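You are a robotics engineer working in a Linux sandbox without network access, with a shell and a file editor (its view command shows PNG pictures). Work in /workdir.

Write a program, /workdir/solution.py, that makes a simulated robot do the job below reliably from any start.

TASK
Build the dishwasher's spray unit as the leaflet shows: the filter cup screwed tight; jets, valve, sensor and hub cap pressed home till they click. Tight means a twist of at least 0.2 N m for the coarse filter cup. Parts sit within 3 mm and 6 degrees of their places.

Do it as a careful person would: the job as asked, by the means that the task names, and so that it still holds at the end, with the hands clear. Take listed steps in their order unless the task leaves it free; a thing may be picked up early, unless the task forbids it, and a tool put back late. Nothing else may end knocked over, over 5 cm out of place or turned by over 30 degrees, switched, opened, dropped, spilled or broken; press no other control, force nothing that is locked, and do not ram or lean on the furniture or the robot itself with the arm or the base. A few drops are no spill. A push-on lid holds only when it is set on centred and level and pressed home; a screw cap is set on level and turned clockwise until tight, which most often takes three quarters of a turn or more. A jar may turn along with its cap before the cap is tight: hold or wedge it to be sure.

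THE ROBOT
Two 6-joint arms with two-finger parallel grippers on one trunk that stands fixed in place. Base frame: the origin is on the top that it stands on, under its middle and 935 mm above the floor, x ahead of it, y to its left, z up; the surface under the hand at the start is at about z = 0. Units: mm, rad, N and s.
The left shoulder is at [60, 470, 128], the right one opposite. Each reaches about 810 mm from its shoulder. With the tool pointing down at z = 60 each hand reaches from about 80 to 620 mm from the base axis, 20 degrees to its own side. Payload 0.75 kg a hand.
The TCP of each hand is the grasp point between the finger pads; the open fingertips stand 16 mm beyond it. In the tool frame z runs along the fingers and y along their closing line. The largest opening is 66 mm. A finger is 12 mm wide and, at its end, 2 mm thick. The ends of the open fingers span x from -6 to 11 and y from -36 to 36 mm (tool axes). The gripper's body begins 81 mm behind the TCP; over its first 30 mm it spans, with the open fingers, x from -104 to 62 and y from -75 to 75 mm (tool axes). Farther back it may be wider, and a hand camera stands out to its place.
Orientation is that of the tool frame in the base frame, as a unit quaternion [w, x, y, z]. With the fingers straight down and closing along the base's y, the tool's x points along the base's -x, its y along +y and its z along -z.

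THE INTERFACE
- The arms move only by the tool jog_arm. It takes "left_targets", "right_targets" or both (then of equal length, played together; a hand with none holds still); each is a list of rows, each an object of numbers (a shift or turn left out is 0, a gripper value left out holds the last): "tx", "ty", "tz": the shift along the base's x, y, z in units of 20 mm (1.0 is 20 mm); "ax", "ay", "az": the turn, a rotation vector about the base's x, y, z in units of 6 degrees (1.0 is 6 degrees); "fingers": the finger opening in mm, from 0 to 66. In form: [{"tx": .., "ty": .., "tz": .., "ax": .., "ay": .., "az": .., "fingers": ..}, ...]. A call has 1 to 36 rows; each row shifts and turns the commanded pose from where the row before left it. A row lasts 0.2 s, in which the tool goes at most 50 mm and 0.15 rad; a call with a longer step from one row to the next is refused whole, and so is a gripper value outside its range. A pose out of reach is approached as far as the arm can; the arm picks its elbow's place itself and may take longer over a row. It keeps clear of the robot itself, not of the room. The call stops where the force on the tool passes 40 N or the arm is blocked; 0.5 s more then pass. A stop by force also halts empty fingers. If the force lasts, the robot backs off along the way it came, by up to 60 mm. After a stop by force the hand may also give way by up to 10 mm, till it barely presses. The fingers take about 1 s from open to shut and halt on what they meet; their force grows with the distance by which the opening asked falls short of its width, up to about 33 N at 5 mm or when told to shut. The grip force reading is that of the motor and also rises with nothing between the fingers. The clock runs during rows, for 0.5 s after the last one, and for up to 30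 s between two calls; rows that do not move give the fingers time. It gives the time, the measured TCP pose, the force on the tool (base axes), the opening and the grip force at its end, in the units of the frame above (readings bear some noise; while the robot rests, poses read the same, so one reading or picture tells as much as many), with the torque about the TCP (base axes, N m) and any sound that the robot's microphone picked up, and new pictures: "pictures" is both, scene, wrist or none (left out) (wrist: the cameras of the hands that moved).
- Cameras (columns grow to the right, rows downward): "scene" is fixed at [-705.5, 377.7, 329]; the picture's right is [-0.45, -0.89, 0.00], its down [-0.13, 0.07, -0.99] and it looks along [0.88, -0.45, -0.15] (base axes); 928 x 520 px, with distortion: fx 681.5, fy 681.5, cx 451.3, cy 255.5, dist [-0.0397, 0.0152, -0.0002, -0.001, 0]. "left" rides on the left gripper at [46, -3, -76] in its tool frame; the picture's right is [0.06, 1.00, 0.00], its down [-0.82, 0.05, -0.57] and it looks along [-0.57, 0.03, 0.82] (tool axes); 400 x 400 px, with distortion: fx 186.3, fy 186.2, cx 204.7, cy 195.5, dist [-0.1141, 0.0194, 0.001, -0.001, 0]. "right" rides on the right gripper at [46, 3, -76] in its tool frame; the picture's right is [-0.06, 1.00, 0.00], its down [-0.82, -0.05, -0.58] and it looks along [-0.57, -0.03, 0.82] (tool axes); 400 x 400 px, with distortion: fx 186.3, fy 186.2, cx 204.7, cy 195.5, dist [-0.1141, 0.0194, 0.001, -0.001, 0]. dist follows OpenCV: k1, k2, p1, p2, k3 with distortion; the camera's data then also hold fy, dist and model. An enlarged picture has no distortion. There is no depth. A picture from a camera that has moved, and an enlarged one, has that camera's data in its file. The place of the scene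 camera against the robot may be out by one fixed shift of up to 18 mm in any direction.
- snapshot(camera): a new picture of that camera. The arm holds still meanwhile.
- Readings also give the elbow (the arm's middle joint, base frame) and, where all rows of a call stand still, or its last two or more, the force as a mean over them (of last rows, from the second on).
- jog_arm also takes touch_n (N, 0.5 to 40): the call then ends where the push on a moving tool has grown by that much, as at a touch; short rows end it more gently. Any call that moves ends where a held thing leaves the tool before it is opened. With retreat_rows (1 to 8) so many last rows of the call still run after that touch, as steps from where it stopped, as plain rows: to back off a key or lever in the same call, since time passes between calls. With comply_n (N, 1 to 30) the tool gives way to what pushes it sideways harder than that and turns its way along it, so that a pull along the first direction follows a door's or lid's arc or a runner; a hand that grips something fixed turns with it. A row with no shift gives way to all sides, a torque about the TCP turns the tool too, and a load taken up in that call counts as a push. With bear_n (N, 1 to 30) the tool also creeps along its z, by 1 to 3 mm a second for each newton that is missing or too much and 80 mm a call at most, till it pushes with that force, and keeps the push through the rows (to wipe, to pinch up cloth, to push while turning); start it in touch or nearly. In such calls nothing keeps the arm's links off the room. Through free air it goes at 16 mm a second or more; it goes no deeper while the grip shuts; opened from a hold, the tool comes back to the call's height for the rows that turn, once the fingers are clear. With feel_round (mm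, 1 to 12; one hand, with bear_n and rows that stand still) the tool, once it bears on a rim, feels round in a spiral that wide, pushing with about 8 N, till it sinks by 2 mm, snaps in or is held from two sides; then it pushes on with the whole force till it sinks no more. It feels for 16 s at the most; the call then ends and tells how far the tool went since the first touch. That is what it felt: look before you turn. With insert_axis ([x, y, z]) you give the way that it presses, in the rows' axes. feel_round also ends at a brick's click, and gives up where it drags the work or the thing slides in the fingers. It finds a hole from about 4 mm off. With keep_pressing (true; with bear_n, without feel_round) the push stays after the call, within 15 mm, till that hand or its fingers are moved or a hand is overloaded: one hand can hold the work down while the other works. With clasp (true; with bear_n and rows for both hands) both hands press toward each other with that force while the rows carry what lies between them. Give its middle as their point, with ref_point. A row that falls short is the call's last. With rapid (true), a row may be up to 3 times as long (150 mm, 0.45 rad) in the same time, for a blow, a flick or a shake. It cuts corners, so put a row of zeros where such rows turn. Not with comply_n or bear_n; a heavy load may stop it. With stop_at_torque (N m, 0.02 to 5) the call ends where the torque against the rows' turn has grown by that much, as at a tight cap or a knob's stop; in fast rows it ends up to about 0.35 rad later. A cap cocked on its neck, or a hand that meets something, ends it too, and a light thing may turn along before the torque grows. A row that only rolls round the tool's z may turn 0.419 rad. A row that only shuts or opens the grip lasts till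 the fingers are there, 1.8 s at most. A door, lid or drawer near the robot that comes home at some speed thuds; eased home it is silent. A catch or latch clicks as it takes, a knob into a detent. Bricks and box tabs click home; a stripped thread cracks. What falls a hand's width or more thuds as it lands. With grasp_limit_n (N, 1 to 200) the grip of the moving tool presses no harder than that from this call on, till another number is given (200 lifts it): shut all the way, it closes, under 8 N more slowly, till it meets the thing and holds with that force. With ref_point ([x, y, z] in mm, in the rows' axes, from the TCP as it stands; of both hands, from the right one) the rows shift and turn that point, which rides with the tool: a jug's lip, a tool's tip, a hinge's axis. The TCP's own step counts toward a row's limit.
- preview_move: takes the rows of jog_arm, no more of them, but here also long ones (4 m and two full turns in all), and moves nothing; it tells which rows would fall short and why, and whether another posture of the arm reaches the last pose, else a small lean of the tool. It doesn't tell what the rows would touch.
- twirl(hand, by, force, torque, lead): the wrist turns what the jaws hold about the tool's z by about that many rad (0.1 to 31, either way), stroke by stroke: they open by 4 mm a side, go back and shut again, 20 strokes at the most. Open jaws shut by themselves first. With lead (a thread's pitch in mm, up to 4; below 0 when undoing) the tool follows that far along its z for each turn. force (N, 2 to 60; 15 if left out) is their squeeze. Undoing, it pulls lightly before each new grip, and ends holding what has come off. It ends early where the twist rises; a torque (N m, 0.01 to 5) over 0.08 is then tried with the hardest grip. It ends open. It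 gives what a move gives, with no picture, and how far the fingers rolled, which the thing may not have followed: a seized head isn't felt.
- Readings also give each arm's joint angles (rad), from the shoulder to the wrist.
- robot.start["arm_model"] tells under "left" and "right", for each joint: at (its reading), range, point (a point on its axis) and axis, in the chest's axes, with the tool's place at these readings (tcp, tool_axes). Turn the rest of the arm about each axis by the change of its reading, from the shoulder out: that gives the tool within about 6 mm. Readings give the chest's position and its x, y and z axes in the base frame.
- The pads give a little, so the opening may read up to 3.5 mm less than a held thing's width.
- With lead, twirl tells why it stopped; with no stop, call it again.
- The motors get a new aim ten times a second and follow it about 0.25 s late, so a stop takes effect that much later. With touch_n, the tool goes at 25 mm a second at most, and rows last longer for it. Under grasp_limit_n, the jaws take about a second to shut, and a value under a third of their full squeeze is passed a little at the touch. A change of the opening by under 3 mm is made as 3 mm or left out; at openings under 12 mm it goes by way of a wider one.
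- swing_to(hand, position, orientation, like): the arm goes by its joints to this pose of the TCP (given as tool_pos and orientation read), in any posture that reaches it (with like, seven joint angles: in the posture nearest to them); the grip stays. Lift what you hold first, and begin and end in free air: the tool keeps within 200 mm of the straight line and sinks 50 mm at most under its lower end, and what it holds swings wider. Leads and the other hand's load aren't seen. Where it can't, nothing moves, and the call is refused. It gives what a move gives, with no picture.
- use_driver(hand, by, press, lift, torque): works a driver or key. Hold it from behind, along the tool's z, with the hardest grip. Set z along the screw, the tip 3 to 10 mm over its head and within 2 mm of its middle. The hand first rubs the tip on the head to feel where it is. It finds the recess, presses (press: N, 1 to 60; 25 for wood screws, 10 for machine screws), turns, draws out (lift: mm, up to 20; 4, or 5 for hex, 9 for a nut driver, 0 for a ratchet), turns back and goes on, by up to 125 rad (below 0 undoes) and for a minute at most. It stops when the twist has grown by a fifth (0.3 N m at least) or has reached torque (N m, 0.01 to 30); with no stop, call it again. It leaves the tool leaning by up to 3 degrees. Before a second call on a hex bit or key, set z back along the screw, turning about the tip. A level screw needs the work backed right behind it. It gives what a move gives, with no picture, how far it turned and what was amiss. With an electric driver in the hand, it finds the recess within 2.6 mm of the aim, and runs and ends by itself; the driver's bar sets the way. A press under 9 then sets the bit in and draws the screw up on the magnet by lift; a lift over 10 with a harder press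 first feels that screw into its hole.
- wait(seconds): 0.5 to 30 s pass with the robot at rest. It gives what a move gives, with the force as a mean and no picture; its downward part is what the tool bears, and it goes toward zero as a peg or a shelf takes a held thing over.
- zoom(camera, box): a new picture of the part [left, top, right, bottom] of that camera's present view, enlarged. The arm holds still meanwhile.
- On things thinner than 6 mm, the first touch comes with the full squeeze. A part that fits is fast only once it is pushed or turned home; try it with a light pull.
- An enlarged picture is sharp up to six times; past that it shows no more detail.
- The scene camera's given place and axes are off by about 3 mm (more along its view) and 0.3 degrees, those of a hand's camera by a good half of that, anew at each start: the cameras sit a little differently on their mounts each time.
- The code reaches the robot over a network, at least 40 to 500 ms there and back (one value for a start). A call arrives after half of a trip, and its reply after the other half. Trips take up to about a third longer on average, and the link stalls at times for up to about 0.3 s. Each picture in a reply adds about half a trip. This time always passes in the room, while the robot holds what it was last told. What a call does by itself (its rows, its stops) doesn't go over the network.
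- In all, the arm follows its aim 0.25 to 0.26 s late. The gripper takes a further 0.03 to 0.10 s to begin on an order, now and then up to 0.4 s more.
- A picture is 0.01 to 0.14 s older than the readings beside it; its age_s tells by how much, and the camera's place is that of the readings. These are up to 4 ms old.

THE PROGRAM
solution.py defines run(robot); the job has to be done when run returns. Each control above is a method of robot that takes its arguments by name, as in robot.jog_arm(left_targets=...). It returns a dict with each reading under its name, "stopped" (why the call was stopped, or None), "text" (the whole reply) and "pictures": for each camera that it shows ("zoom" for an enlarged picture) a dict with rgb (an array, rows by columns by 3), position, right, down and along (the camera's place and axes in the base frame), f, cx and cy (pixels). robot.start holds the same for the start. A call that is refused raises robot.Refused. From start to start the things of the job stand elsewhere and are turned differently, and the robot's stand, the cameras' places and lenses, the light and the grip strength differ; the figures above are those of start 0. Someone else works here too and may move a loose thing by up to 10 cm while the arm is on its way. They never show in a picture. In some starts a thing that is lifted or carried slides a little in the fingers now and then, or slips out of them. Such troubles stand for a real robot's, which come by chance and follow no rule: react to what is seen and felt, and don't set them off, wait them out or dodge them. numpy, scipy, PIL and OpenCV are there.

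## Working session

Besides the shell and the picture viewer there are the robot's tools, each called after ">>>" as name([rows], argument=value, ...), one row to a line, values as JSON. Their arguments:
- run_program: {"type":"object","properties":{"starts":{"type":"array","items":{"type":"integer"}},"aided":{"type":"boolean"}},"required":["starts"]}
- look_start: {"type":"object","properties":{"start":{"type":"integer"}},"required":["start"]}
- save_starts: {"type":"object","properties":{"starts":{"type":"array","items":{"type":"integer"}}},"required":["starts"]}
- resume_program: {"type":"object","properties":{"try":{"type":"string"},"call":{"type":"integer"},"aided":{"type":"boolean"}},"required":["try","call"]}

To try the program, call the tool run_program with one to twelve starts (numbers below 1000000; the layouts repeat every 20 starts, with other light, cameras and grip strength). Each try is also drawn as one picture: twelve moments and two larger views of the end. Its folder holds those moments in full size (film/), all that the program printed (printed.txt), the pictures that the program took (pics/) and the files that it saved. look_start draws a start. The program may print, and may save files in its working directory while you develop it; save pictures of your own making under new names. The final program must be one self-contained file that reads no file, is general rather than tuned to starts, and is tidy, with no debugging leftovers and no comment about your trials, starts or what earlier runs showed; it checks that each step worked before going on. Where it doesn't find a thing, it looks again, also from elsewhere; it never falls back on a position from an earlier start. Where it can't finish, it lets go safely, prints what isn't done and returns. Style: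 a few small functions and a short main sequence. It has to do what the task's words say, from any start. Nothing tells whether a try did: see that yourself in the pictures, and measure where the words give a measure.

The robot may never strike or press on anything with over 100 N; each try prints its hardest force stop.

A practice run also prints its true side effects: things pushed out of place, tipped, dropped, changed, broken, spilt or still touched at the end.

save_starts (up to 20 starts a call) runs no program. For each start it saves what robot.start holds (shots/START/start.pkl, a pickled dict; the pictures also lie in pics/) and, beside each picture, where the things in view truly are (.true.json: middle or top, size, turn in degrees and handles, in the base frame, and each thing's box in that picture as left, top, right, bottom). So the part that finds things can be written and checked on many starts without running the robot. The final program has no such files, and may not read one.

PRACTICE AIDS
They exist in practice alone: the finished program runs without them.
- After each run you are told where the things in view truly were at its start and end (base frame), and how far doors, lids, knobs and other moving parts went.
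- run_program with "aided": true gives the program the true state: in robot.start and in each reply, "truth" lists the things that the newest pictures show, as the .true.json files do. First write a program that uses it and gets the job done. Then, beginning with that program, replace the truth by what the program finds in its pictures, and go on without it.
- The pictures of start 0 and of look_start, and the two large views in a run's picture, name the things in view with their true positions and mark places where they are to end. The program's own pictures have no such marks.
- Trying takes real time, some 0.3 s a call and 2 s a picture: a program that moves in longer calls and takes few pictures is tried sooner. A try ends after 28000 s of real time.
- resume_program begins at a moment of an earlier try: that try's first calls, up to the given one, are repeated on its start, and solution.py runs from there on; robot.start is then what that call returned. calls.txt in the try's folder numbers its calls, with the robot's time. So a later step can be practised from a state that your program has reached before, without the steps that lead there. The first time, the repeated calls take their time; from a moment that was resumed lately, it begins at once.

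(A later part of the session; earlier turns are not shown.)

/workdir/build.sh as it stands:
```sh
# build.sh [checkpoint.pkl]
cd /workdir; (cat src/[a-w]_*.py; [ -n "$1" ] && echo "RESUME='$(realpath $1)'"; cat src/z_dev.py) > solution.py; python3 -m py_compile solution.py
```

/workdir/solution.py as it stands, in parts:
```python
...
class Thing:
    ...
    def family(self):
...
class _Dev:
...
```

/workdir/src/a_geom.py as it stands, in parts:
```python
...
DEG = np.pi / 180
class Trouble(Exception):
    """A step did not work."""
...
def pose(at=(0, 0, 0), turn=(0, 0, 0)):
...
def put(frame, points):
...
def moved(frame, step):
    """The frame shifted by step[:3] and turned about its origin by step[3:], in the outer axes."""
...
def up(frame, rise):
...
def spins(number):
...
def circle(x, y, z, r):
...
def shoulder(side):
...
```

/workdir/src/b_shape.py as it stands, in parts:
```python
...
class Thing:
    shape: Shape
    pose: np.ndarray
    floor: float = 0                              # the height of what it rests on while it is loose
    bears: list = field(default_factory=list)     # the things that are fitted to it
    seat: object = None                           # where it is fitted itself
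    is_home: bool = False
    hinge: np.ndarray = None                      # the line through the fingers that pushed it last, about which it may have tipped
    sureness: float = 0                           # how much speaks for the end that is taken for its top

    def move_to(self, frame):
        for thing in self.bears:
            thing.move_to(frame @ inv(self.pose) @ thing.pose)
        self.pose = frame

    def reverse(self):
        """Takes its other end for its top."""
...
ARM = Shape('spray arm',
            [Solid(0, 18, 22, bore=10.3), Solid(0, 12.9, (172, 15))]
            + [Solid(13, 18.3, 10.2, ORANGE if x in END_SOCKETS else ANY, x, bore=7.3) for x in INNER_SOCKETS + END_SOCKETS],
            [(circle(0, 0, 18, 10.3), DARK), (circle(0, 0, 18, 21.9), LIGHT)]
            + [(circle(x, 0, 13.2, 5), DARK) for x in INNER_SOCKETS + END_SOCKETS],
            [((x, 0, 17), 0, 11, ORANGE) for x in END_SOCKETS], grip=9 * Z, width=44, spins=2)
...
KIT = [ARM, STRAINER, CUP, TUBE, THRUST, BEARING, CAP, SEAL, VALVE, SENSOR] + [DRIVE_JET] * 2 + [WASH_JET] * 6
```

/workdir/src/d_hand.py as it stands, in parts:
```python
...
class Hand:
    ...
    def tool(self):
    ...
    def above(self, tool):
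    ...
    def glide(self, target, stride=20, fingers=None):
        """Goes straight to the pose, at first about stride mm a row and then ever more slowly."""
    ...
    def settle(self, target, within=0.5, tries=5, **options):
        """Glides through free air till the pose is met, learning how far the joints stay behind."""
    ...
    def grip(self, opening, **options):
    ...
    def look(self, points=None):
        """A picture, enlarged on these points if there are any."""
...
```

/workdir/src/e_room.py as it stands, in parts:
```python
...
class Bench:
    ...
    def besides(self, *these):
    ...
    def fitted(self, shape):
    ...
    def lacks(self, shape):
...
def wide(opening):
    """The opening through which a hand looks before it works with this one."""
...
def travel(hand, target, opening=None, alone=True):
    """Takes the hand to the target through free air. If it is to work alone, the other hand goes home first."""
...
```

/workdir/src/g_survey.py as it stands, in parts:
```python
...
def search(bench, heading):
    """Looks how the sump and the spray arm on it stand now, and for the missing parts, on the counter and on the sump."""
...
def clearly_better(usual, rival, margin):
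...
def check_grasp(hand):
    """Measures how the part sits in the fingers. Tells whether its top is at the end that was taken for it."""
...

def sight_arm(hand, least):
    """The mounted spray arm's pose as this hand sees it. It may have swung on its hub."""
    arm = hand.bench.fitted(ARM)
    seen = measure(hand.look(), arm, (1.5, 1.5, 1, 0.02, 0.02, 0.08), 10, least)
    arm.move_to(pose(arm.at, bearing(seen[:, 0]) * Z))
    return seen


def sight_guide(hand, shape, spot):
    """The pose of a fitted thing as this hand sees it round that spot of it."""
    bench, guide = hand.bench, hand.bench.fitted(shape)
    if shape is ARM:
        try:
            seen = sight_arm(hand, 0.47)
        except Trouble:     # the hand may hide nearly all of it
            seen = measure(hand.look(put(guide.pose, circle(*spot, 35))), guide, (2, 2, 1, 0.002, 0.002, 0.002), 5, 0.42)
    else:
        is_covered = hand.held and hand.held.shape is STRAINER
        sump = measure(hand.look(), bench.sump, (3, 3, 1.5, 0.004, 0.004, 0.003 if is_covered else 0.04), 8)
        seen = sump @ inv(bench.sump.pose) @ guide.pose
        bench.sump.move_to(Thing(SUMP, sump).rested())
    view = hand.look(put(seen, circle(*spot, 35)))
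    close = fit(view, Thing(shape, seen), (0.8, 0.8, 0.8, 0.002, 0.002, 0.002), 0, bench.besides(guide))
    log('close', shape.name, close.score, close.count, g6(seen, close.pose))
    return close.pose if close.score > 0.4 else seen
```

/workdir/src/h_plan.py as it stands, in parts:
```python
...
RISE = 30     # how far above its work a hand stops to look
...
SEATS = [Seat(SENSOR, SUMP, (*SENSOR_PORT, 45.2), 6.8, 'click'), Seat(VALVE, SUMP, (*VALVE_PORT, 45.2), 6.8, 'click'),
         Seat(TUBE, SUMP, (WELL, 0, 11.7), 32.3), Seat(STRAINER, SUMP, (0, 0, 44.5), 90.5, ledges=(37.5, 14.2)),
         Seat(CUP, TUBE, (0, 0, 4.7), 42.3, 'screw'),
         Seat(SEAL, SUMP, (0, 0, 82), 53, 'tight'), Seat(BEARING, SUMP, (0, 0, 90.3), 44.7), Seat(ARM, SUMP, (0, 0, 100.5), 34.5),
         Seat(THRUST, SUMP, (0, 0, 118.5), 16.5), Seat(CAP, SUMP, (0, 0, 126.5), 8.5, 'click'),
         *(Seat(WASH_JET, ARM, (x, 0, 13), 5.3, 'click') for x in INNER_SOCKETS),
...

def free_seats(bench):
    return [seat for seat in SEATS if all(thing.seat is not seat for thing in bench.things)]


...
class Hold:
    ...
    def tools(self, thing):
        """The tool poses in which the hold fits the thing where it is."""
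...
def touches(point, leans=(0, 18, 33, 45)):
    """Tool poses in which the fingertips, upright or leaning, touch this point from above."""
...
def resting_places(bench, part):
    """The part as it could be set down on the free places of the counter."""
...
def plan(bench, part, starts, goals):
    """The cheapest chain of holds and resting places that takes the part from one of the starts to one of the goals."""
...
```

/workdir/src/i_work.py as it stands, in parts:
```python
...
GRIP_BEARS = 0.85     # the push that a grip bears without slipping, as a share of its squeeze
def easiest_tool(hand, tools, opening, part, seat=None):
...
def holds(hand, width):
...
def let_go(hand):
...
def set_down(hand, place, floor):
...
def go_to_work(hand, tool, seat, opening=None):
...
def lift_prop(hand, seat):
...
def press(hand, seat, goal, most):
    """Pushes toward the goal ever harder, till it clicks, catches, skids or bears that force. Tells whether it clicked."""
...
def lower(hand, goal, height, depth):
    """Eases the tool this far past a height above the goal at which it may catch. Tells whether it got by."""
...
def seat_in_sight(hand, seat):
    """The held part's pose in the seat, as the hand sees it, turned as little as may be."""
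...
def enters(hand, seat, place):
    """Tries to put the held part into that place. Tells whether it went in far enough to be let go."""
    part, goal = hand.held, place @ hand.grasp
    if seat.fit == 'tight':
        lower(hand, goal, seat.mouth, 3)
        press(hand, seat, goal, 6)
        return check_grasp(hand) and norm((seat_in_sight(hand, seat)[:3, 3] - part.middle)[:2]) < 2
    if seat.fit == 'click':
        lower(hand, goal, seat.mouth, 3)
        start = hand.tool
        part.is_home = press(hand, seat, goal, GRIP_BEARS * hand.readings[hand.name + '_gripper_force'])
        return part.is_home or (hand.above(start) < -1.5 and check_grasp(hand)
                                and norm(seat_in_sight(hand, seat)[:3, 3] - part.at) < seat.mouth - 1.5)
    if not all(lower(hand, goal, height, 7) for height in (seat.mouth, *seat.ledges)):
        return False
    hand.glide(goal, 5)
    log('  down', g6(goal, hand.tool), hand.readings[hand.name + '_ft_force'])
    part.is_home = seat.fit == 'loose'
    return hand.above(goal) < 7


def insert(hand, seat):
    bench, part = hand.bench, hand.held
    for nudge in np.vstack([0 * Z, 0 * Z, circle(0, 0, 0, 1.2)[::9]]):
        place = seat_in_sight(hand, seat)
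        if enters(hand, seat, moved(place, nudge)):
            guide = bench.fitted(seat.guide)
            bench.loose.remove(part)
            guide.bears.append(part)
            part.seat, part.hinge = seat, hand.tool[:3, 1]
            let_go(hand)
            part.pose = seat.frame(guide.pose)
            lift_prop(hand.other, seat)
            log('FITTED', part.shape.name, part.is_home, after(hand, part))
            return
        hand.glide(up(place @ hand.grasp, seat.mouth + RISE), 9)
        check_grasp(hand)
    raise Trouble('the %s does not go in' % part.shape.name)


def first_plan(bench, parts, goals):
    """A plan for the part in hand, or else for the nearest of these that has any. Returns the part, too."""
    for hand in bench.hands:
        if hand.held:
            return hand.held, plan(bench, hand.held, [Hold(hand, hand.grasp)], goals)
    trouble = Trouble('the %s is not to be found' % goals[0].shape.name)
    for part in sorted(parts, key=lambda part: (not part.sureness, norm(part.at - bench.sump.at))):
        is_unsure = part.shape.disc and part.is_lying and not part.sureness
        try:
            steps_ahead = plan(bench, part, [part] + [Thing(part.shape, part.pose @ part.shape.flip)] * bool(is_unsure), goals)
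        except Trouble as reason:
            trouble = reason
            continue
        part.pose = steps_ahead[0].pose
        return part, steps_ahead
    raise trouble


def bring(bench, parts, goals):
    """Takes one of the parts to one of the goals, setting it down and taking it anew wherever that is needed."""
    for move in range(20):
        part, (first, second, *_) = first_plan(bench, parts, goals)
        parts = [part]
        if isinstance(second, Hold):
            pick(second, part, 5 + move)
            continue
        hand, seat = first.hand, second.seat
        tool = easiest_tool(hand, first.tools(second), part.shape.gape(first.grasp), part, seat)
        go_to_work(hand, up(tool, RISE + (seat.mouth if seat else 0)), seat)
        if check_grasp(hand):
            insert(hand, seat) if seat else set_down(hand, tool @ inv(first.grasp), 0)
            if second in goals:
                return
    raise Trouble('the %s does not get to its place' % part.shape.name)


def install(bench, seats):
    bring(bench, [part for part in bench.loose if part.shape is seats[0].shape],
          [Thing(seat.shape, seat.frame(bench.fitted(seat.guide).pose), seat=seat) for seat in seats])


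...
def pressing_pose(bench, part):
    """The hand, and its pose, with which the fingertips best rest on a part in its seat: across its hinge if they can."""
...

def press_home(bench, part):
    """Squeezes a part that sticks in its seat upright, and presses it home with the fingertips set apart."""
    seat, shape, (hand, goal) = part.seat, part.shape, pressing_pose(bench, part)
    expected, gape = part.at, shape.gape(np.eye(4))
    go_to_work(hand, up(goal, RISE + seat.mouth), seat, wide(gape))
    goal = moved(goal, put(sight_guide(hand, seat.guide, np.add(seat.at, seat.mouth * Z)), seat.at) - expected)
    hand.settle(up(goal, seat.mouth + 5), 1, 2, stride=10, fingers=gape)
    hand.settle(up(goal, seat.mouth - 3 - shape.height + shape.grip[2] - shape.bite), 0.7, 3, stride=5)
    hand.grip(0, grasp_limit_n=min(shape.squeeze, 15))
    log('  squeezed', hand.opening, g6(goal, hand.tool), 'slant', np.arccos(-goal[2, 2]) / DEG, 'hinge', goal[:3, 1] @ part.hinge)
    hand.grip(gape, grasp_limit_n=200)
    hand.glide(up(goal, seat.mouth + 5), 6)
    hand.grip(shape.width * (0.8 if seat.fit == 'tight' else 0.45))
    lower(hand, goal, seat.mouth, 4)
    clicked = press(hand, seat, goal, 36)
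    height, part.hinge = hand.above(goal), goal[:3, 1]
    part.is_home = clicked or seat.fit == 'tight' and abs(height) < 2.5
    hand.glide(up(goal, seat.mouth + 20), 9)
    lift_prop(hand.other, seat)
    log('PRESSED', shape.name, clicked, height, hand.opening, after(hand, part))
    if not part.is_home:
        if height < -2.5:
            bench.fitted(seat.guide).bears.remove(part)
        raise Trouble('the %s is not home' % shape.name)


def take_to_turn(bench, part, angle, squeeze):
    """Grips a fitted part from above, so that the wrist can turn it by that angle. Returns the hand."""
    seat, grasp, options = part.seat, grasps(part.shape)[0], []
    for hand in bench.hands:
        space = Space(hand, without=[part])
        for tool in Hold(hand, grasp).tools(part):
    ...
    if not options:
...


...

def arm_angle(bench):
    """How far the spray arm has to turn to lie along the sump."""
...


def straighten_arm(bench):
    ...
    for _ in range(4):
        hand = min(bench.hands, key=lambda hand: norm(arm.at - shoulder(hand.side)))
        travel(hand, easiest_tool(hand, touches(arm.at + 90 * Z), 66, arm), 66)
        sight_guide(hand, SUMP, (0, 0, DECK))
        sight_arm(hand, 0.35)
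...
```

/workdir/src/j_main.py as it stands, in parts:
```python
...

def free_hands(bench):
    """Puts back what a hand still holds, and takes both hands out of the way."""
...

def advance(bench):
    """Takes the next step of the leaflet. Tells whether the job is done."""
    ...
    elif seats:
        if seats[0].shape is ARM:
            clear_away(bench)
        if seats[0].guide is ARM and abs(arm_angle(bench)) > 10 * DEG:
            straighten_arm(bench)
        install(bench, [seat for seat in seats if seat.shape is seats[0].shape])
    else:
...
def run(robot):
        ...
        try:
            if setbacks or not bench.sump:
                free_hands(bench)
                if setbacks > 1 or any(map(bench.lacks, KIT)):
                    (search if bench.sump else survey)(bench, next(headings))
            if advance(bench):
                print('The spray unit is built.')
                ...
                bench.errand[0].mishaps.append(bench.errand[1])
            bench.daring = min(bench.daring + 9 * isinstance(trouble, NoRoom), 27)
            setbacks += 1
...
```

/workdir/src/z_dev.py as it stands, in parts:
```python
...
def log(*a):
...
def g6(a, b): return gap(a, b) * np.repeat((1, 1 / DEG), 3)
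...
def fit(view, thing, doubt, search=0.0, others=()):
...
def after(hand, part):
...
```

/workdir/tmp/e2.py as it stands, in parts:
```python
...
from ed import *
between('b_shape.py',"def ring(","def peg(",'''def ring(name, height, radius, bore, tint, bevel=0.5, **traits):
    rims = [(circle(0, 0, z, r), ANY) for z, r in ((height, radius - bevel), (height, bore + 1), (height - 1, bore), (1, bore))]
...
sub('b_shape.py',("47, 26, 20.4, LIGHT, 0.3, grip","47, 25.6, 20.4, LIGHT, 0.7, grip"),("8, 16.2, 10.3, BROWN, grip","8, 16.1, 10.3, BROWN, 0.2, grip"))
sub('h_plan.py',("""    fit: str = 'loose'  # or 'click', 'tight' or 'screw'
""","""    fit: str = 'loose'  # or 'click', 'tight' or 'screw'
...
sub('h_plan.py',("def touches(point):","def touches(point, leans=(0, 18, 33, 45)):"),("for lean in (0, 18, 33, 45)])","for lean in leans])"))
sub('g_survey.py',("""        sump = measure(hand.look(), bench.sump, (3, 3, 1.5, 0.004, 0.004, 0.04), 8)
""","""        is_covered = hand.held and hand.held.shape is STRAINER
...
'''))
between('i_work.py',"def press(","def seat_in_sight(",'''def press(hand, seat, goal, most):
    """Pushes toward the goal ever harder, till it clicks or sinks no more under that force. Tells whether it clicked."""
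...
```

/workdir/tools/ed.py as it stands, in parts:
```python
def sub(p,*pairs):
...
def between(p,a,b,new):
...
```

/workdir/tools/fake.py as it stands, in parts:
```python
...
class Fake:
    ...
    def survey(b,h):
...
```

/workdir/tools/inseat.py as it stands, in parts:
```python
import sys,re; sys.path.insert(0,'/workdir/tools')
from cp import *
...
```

```bash
cd /workdir && cp -r src old/src_v6 && cat tools/ed.py && python3 - <<'E'
import sys; sys.path.insert(0,'/workdir/tools')
from ed import *
sub('g_survey.py',
("""    view = hand.look(put(seen, circle(*spot, 35)))
    close = fit(view, Thing(shape, seen), (0.8, 0.8, 0.8, 0.002, 0.002, 0.002), 0, bench.besides(guide))
""","""    view = hand.look(put(seen, circle(*spot, 35)))
    close = clearly_better(*(fit(view, Thing(shape, seen), (shift, shift, 0.8, 0.002, 0.002, 0.002), reach, bench.besides(guide))
                             for shift, reach in ((0.8, 0), (2, 5))), 0.05)
"""),
("""def sight_arm(hand, least):""",'''def sticks_in(hand, seat):
    """Whether the seat's part is seen in it or, unless it fits loosely, on its mouth."""
    frame = seat.frame(sight_guide(hand, seat.guide, seat.at))
    perch = up(frame, seat.mouth - 2)
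    poses = [frame] + [perch, *perch @ spins(8) @ pose(turn=0.5 * Y)] * (seat.fit != 'loose')
    view = hand.look(np.vstack([put(frame, seat.shape.points) for frame in poses]))
    found = max(fit(view, Thing(seat.shape, frame), (1, 1, 2, 0.08, 0.08, 0.02), 2, hand.bench.things) for frame in poses)
    log('in seat?', seat.shape.name, found.score, found.count, g6(frame, found.pose))
    return found.score > 0.55


def sight_arm(hand, least):'''))
sub('b_shape.py',("""    sureness: float = 0 ""","""    presses: int = 0                              # how often a hand has come to press it home
    sureness: float = 0 """))
sub('h_plan.py',("""def free_seats(bench):
    return [seat for seat in SEATS if all(thing.seat is not seat for thing in bench.things)]
""",'''def next_seats(bench):
    """The free seats for the kind of part that comes next."""
    free = [seat for seat in SEATS if all(thing.seat is not seat for thing in bench.things)]
    return [seat for seat in free if seat.shape is free[0].shape]


def seated(bench, seat, **state):
    """The seat's part as it is to sit."""
    return Thing(seat.shape, seat.frame(bench.fitted(seat.guide).pose), seat=seat, **state)
'''))
between('i_work.py','def insert(hand, seat):','def first_plan(','''def insert(hand, seat, nudge):
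    """Puts the held part into the seat, or lifts it again if it catches."""
    bench, part, place = hand.bench, hand.held, seat_in_sight(hand, seat)
    if enters(hand, seat, moved(place, nudge)):
        bench.loose.remove(part)
        bench.fitted(seat.guide).bears.append(seated(bench, seat, is_home=seat.fit == 'loose', hinge=hand.tool[:3, 1]))
        let_go(hand)
        log('FITTED', part.shape.name, seat.fit == 'loose' or 'snap' in bench.heard, after(hand, bench.fitted(seat.guide).bears[-1]))
    else:
        hand.glide(up(place @ hand.grasp, seat.mouth + RISE), 9)
        check_grasp(hand)
    lift_prop(hand.other, seat)


''')
sub('i_work.py',
("""        part.is_home = press(hand, seat, goal, GRIP_BEARS * hand.readings[hand.name + '_gripper_force'])
        return part.is_home or (hand.above(start) < -1.5 and check_grasp(hand)
                                and norm(seat_in_sight(hand, seat)[:3, 3] - part.at) < seat.mouth - 1.5)
""","""        if press(hand, seat, goal, GRIP_BEARS * hand.readings[hand.name + '_gripper_force']):
            return True
        return hand.above(start) < -1.5 and check_grasp(hand) and norm(seat_in_sight(hand, seat)[:3, 3] - part.at) < seat.mouth - 1.5
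"""),
("""    part.is_home = seat.fit == 'loose'
""",""),
("""    for move in range(20):
        part, (first""","""    nudges = [0 * Z, 0 * Z, *circle(0, 0, 0, 1.2)[::9]]
    for move in range(20):
        part, (first"""),
("""            insert(hand, seat) if seat else set_down(hand, tool @ inv(first.grasp), 0)
            if second in goals:
                return
""","""            insert(hand, seat, nudges.pop(0)) if seat else set_down(hand, tool @ inv(first.grasp), 0)
        if second in goals and not hand.held:
            return
        if not nudges:
            break
"""),
("""    bring(bench, [part for part in bench.loose if part.shape is seats[0].shape],
          [Thing(seat.shape, seat.frame(bench.fitted(seat.guide).pose), seat=seat) for seat in seats])
""","""    bring(bench, [part for part in bench.loose if part.shape is seats[0].shape], [seated(bench, seat) for seat in seats])
"""),
("""        hand = min(bench.hands, key=lambda hand: norm(arm.at - shoulder(hand.side)))
        travel(hand, easiest_tool(hand, touches(arm.at + 90 * Z), 66, arm), 66)
""","""        hand = go_over(bench, arm.at + 90 * Z, arm)
"""),
("""def arm_angle(bench):""",'''def go_over(bench, point, part):
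    """Takes the nearer hand to that point, to look at the part. Returns the hand."""
    hand = min(bench.hands, key=lambda hand: norm(point - shoulder(hand.side)))
    travel(hand, easiest_tool(hand, touches(point), 66, part), 66)
    return hand


def search_seats(bench):
    """Looks whether a missing part has dropped into the seat that it was meant for."""
    for seat in next_seats(bench):
        part = seated(bench, seat, is_home=seat.fit == 'loose', hinge=X)
        if bench.lacks(seat.shape) and sticks_in(go_over(bench, part.middle + (seat.mouth + 50) * Z, part), seat):
            bench.fitted(seat.guide).bears.append(part)


def arm_angle(bench):'''))
between('i_work.py','def press_home(bench, part):','def take_to_turn(','''def squeeze_upright(bench, part):
    """Grips a part that sticks in its seat. Returns the hand, and its pose with the fingertips on the part once that is home."""
    seat, shape, (hand, goal) = part.seat, part.shape, pressing_pose(bench, part)
    expected, gape = part.at, shape.gape(np.eye(4))
    go_to_work(hand, up(goal, RISE + seat.mouth), seat, wide(gape))
    goal = moved(goal, put(sight_guide(hand, seat.guide, np.add(seat.at, seat.mouth * Z)), seat.at) - expected)
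    hand.settle(up(goal, seat.mouth + 5), 1, 2, stride=10, fingers=gape)
    hand.settle(up(goal, seat.mouth - 3 - shape.height + shape.grip[2] - shape.bite), 0.7, 3, stride=5)
    hand.grip(0, grasp_limit_n=min(shape.squeeze, 15))
    log('  squeezed', hand.opening, g6(goal, hand.tool), 'slant', np.arccos(-goal[2, 2]) / DEG, 'hinge', goal[:3, 1] @ part.hinge)
    part.hinge, part.presses = goal[:3, 1], part.presses + 1
    return hand, goal


def take_out(hand, part):
    """Lifts a part that is gripped in its seat, to be set down in the open and taken anew."""
    bench, hold = hand.bench, Hold(hand, inv(part.pose) @ hand.tool)
    place = plan(bench, part, [hold], resting_places(bench, part))[1]
    hand.picked_at = easiest_tool(hand, hold.tools(place), part.shape.gape(hold.grasp), part) @ inv(hold.grasp)
    hand.held, hand.grasp = Thing(part.shape, part.pose, sureness=-1), hold.grasp
    bench.fitted(part.seat.guide).bears.remove(part)
    bench.loose.append(hand.held)
    hand.glide(up(hand.tool, RISE), 6)


def press_home(bench, part):
    """Presses a part home with the fingertips set apart. One that has failed to click this way before is taken out."""
    seat, shape, (hand, goal) = part.seat, part.shape, squeeze_upright(bench, part)
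    if seat.fit == 'click' and part.presses > 1 and holds(hand, shape.width) and 'snap' not in bench.heard:
        take_out(hand, part)
        raise Trouble('the %s does not click' % shape.name)
    is_upright = hand.opening < shape.width + 1.5
    hand.grip(shape.gape(np.eye(4)), grasp_limit_n=200)
    hand.glide(up(goal, seat.mouth + 5), 6)
    if is_upright:
        hand.grip(shape.width * (0.8 if seat.fit == 'tight' else 0.45))
        lower(hand, goal, seat.mouth, 4)
        part.is_home = press(hand, seat, goal, 36) or seat.fit == 'tight' and abs(hand.above(goal)) < 2.5
    log('PRESSED', shape.name, 'snap' in bench.heard, hand.above(goal), hand.opening)
    if hand.above(goal) < -2.5 and not part.is_home:
        bench.fitted(seat.guide).bears.remove(part)
    hand.glide(up(goal, seat.mouth + 20), 9)
    lift_prop(hand.other, seat)
    log('  after', after(hand, part))
    if not part.is_home:
        raise Trouble('the %s is not home' % shape.name)


''')
E
cat tools/audit.py; cat trb; grep -n "free_seats" -r src tools
```

```text
def sub(p,*pairs):
    p='/workdir/src/'+p; s=open(p).read()
    for a,b in pairs:
        assert a in s,(p,a); s=s.replace(a,b)
    open(p,'w').write(s)
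def between(p,a,b,new):
    p='/workdir/src/'+p; s=open(p).read(); i=s.index(a); j=s.index(b,i) if b else len(s); open(p,'w').write(s[:i]+new+s[j:])
"""audit.py GLOB : per try: snaps heard, click parts without a snap, largest tilts, cup twist, arm angle"""
import sys,glob,re
import numpy as np
vec=lambda s:[np.array([float(x) for x in m.replace(',',' ').split()]) for m in re.findall(r'\[([^\]]*)\]',s)]
for d in sorted(glob.glob('/workdir/runs/'+sys.argv[1])):
    T=open(d+'/log.txt').read().split('\n'); tilts=[]; mute=[]; tw=[]; ang=None; tip=0
    for l in T:
        m=re.search(r'^ *(\d+).* (FITTED|PRESSED) (sensor|valve|wash jet|drive jet|hub cap) (True|False)',l)
        if m and m[4]=='True': tilts.append((round(float(np.hypot(*vec(l)[0][3:5])),1),m[3].split()[0],m[2][0]+m[1]))
        if m and m[2]=='PRESSED': tip+=1
        if m and m[2]=='PRESSED' and m[4]=='False': mute.append(m[1]+m[3])
        if '  turn ' in l: tw.append(vec(l)[0][2])
        if 'arm angle' in l: ang=l.split()[-1]
    print(d[-7:],'snaps',sum(l.count('snap') for l in T),'tip',tip,'mute',mute,'twist %.2f/%.2f'%(tw[-1],np.median(tw)) if tw else '','arm',ang,' '.join('%s:%s@%s'%t for t in sorted(tilts)[::-1][:3]))
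#!/bin/bash
# tr BATCH : troubles of each try
for d in /workdir/runs/$1*; do echo "# ${d##*/} $(tail -1 $d/log.txt | tr -s ' ')"; grep -E "TROUBLE|pop|thud|crack|REFUSED" $d/log.txt | tr -s ' ' | sed -E 's/^ ?([0-9]+) [0-9.]+ (TROUBLE )?/\1 /' | cut -c1-${2:-100} | paste -sd';' ; grep -A60 CRASH $d/log.txt | grep -E "^ *File|Error" | tail -4 | tr -s ' ' | paste -sd' '; done | grep -v '^$'
src/j_main.py:27:    unfastened, seats = [part for part in bench.sump.family() if not part.is_home], free_seats(bench)
tools/inseat.py:10:        free=free_seats(b); filled=[t.seat for t in b.things if t.seat]; lastshape=filled and max(filled,key=SEATS.index).shape
tools/dry.py:16:    while (seats:=[s for s in free_seats(b) if s not in skip]):
```

```bash
cd /workdir && python3 - <<'E'
import sys; sys.path.insert(0,'/workdir/tools')
from ed import *
sub('i_work.py',
("""        bench.loose.remove(part)
        bench.fitted(seat.guide).bears.append(seated(bench, seat, is_home=seat.fit == 'loose', hinge=hand.tool[:3, 1]))
""","""        is_home = seat.fit == 'loose' or 'snap' in bench.heard
        bench.loose.remove(part)
        bench.fitted(seat.guide).bears.append(seated(bench, seat, is_home=is_home, hinge=hand.tool[:3, 1]))
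"""),("seat.fit == 'loose' or 'snap' in bench.heard, after(","is_home, after("),
("""    log('PRESSED', shape.name, 'snap' in bench.heard, hand.above(goal), hand.opening)
""","""    log('  ended', hand.above(goal), hand.opening)
"""),("log('  after', after(hand, part))","log('PRESSED', shape.name, bool(part.is_home), after(hand, part))"))
sub('j_main.py',("free_seats(bench)","next_seats(bench)"),
("install(bench, [seat for seat in seats if seat.shape is seats[0].shape])","install(bench, seats)"),
("        if seats[0].shape is ARM:\n","        if seats[0].shape is ARM and bench.daring < MOST_DARING:\n"),
("isinstance(trouble, NoRoom), 27)","isinstance(trouble, NoRoom), MOST_DARING)"),
("""def free_hands(bench):""","""MOST_DARING = 27      # how much lower the clutter may be taken to be where there is no room otherwise


def free_hands(bench):"""),
("""            if setbacks or not bench.sump:
                free_hands(bench)
                if setbacks > 1 or any(map(bench.lacks, KIT)):
                    (search if bench.sump else survey)(bench, next(headings))
""","""            if setbacks or not bench.sump:
                take_stock(bench, setbacks, headings)
"""),
("""def advance(bench):""",'''def take_stock(bench, setbacks, headings):
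    """Frees the hands and looks for what is missing: the more setbacks in a row, the more thoroughly."""
    free_hands(bench)
    if not bench.sump:
        survey(bench, next(headings))
    elif setbacks > 1 or any(map(bench.lacks, KIT)):
        search(bench, next(headings))
        if setbacks > 1:
            search_seats(bench)


def advance(bench):'''))
E
cat src/j_main.py | sed -n 1,45p; time ./smoke 028_start43 028_start46
```

```text
# ---------------------------------------------------------------- the job

MOST_DARING = 27      # how much lower the clutter may be taken to be where there is no room otherwise


def free_hands(bench):
    """Puts back what a hand still holds, and takes both hands out of the way."""
    for hand in bench.hands:
        if hand.held and not holds(hand, hand.held.shape.span(hand.grasp)):
            bench.loose.remove(hand.held)
            hand.held = None
        if not hand.held and hand.opening > 5:
            hand.grip(min(hand.opening + 10, 66))
    for hand in sorted(bench.hands, key=lambda hand: hand.opening < 5):
        park(hand)
    for hand in bench.hands:
        if hand.held:
            travel(hand, up(hand.picked_at @ hand.grasp, RISE))
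            set_down(hand, hand.picked_at, hand.held.floor)
            park(hand)


def take_stock(bench, setbacks, headings):
    """Frees the hands and looks for what is missing: the more setbacks in a row, the more thoroughly."""
    free_hands(bench)
    if not bench.sump:
        survey(bench, next(headings))
    elif setbacks > 1 or any(map(bench.lacks, KIT)):
        search(bench, next(headings))
        if setbacks > 1:
            search_seats(bench)


def advance(bench):
    """Takes the next step of the leaflet. Tells whether the job is done."""
    if 'pop' in bench.heard and bench.fitted(CAP):
        bench.fitted(CAP).is_home = False
    bench.heard, bench.errand = '', None
    unfastened, seats = [part for part in bench.sump.family() if not part.is_home], next_seats(bench)
    log('=== step', checkpoint(bench))
    if unfastened:
        (screw_tight if unfastened[0].seat.fit == 'screw' else press_home)(bench, unfastened[0])
    elif seats:
The spray unit is built.
The spray unit is built.
# 028_start43
 532 1079.8 END real 153 cpu 150
# 028_start46
 494 1051.4 TROUBLE no clear way for the left hand
 574 1233.0 END real 186 cpu 182
real	3m6.744s
user	5m32.278s
sys	0m0.289s
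```

```bash
cd /workdir && grep -B12 -A8 TROUBLE tmp/fake028_start46/log.txt | cut -c1-140; grep -E "plan|sump \[" runs/028_start46/log.txt | tail -12 | cut -c1-120; grep "sump" runs/028_start46/log.txt | head -1
```

```text
 480 1020.8 prop right [-0.1  0.  -0.  -0.   0.   0. ]
 483 1030.9 see wash jet 0.80 100
 483 1030.9   in hand [ 0. -0. -0. -0.  0. -0.]
 484 1031.2 see spray arm 0.80 100 [0. 0. 0. 0. 0. 0.]
 485 1031.5 close spray arm 0.80 100 [0. 0. 0. 0. 0. 0.]
 486 1033.8 above [ 0.   0.   0.1 -0.   0.   0. ]
 487 1036.3   lower 2.30 [-0.   0.   2.3  0.   0.   0. ] [-0.2, -0.3, -0.6]
 488 1037.8   push 3 [-0.1  0.1  1.3  0.   0.   0. ] [-0.2, -0.3, -0.6] [0. 0. 0.] [0.0, 0.1, 0.6]
 489 1039.3   push 6 [-0.1  0.1  0.3  0.   0.  -0. ] [-0.2, -0.3, -0.6] [0. 0. 0.] [0.0, 0.1, 0.6]
 492 1044.4 FITTED wash jet True 
 493 1047.5 === step cpu 152
 493 1047.5 plan drive jet 3.51 (263,164,-21) > L52 > seat155
 494 1051.4 TROUBLE no clear way for the left hand
 497 1062.3 === step cpu 157
 497 1062.3 plan drive jet 3.78 (263,164,158) > L45 > seat155
 499 1066.7 see drive jet 0.80 100 [0. 0. 0. 0. 0. 0.]
 499 1066.7 plan drive jet 7.51 (263,164,-21) > L52 > seat155
 502 1077.2 see drive jet 0.80 100 [0. 0. 0. 0. 0. 0.]
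 504 1081.8 at grasp [ 0.  0. -0.  0.  0.  0.]
 505 1082.7 grip 12.40 33
 507 1085.5 see drive jet 0.80 100
 835 1637.2 plan wash jet 11.00 (244,225,-59) > L90 > (335,270,-90) > L45 > seat50
 844 1669.2 plan wash jet 10.77 L90 > (110,135,-30) > L45 > seat50
 851 1689.1 plan wash jet 3.49 (109,135,-30) > L45 > seat50
 858 1707.4 plan wash jet 1.86 L45 > seat50
 889 1768.8 plan wash jet 4.24 (309,306,-145) > L52 > seat-50
 898 1793.5 plan wash jet 2.88 L52 > seat-50
 931 1856.8 plan drive jet 3.57 (263,164,-21) > L52 > seat155
 942 1883.5 plan drive jet 2.17 L52 > seat155
 967 1931.5 plan drive jet 11.25 (296,347,-30) > L90 > (155,135,-59) > R52 > seat-155
 977 1964.5 plan drive jet 11.00 L90 > (155,135,-59) > R52 > seat-155
 984 1986.2 plan drive jet 3.77 (154,135,-60) > R52 > seat-155
 994 2009.9 plan drive jet 2.48 R52 > seat-155
  74  132.5 sump [ 224.  -105.8    0.     0.     0.    42.6] [array([ 2.1,  0.3, -0.6, -4.4, -1.2,  0.4]), array([-1.3,  1. , -0.2,  2.2,  1.6,  2.2])]
```

```bash
cd /workdir && cat > tools/stress1.py <<'E'
_adv2, _press = advance, press
def advance(b):
    global GRIP_BEARS
    if not hasattr(_Dev, 'rng'):
        seed = int(abs(b.hands[0].robot.start['left_tool_pos'][0]) * 10); _Dev.rng = np.random.default_rng(seed); _Dev.weak = set()
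    GRIP_BEARS = .3 if _Dev.rng.random() < .5 else .85
    seats = next_seats(b); before = [t.seat for t in b.things]; calm = all(t.is_home for t in b.sump.family())
    def peek(seat, tag):
        part = seated(b, seat); real = [t for t in b.things if t.seat is seat]; g = b.fitted(seat.guide)
        try:
            h = go_over(b, part.middle + (seat.mouth + 50) * Z, part)
            for t in real: g.bears.remove(t)
            try: log('PEEK', tag, seat.shape.name, sticks_in(h, seat))
            finally: g.bears.extend(real)
        except Trouble as e: log('PEEK failed', tag, seat.shape.name, e)
    look = seats and calm and (len(seats) == 1 or _Dev.rng.random() < .2)
    if look: peek(seats[0], 'empty')
    log('grip bears', GRIP_BEARS)
    r = _adv2(b)
    for t in b.things:
        if look and t.seat not in before: peek(t.seat, 'full')
    return r
def press(hand, seat, goal, most):
    if not hand.held and seat.fit == 'click' and seat.shape not in _Dev.weak and _Dev.rng.random() < .3:
        _Dev.weak.add(seat.shape); most = 3; log('WEAK press')
    return _press(hand, seat, goal, most)
E
bash build.sh; cat tools/stress1.py >> solution.py; sed -i 's/^cd \/workdir; bash build.sh; /cd \/workdir; bash build.sh; [ -n "$EXTRA" ] \&\& cat $EXTRA >> solution.py; /' smoke; time EXTRA=tools/stress1.py ./smoke 028_start36 028_start45; grep -h -E "PEEK f|WEAK" tmp/fake028_start{36,45}/log.txt; tail -2 solution.py
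```

```text
The spray unit is built.
The spray unit is built.
# 028_start36
 629 1156.5 END real 161 cpu 153
# 028_start45
 621 1127.5 END real 135 cpu 127
  52   99.4 PEEK full sensor True
  80  144.6 PEEK full valve True
 104  179.6 PEEK full filter tube True
 132  233.0 PEEK full strainer True
 156  276.4 PEEK full filter cup True
 203  355.9 PEEK full hub seal True
 227  391.9 PEEK full bearing ring True
 279  490.9 PEEK full spray arm True
 303  529.7 PEEK full thrust ring True
 329  564.5 PEEK full hub cap True
 536  984.0 PEEK full wash jet True
 572 1050.2 PEEK full drive jet True
 623 1148.5 PEEK full drive jet True
  66  129.2 PEEK full sensor True
  92  167.2 PEEK full valve True
 116  202.8 PEEK full filter tube True
 144  253.0 PEEK full strainer True
 168  294.2 PEEK full filter cup True
 213  363.3 PEEK full hub seal True
 237  401.9 PEEK full bearing ring True
 274  466.4 PEEK full spray arm True
 298  500.0 PEEK full thrust ring True
 324  536.0 PEEK full hub cap True
 405  700.5 PEEK full wash jet True
 539  975.9 PEEK full wash jet True
 578 1053.0 PEEK full drive jet True
 614 1118.8 PEEK full drive jet True
        _Dev.weak.add(seat.shape); most = 3; log('WEAK press')
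    return _press(hand, seat, goal, most)
real	2m42.554s
user	4m40.106s
sys	0m0.363s
```

```bash
cd /workdir && tail -3 solution.py && python3 -m py_compile solution.py && ls runs | tail -2
```

```text
    if not hand.held and seat.fit == 'click' and seat.shape not in _Dev.weak and _Dev.rng.random() < .3:
        _Dev.weak.add(seat.shape); most = 3; log('WEAK press')
    return _press(hand, seat, goal, most)
028_start47
029_start47
```

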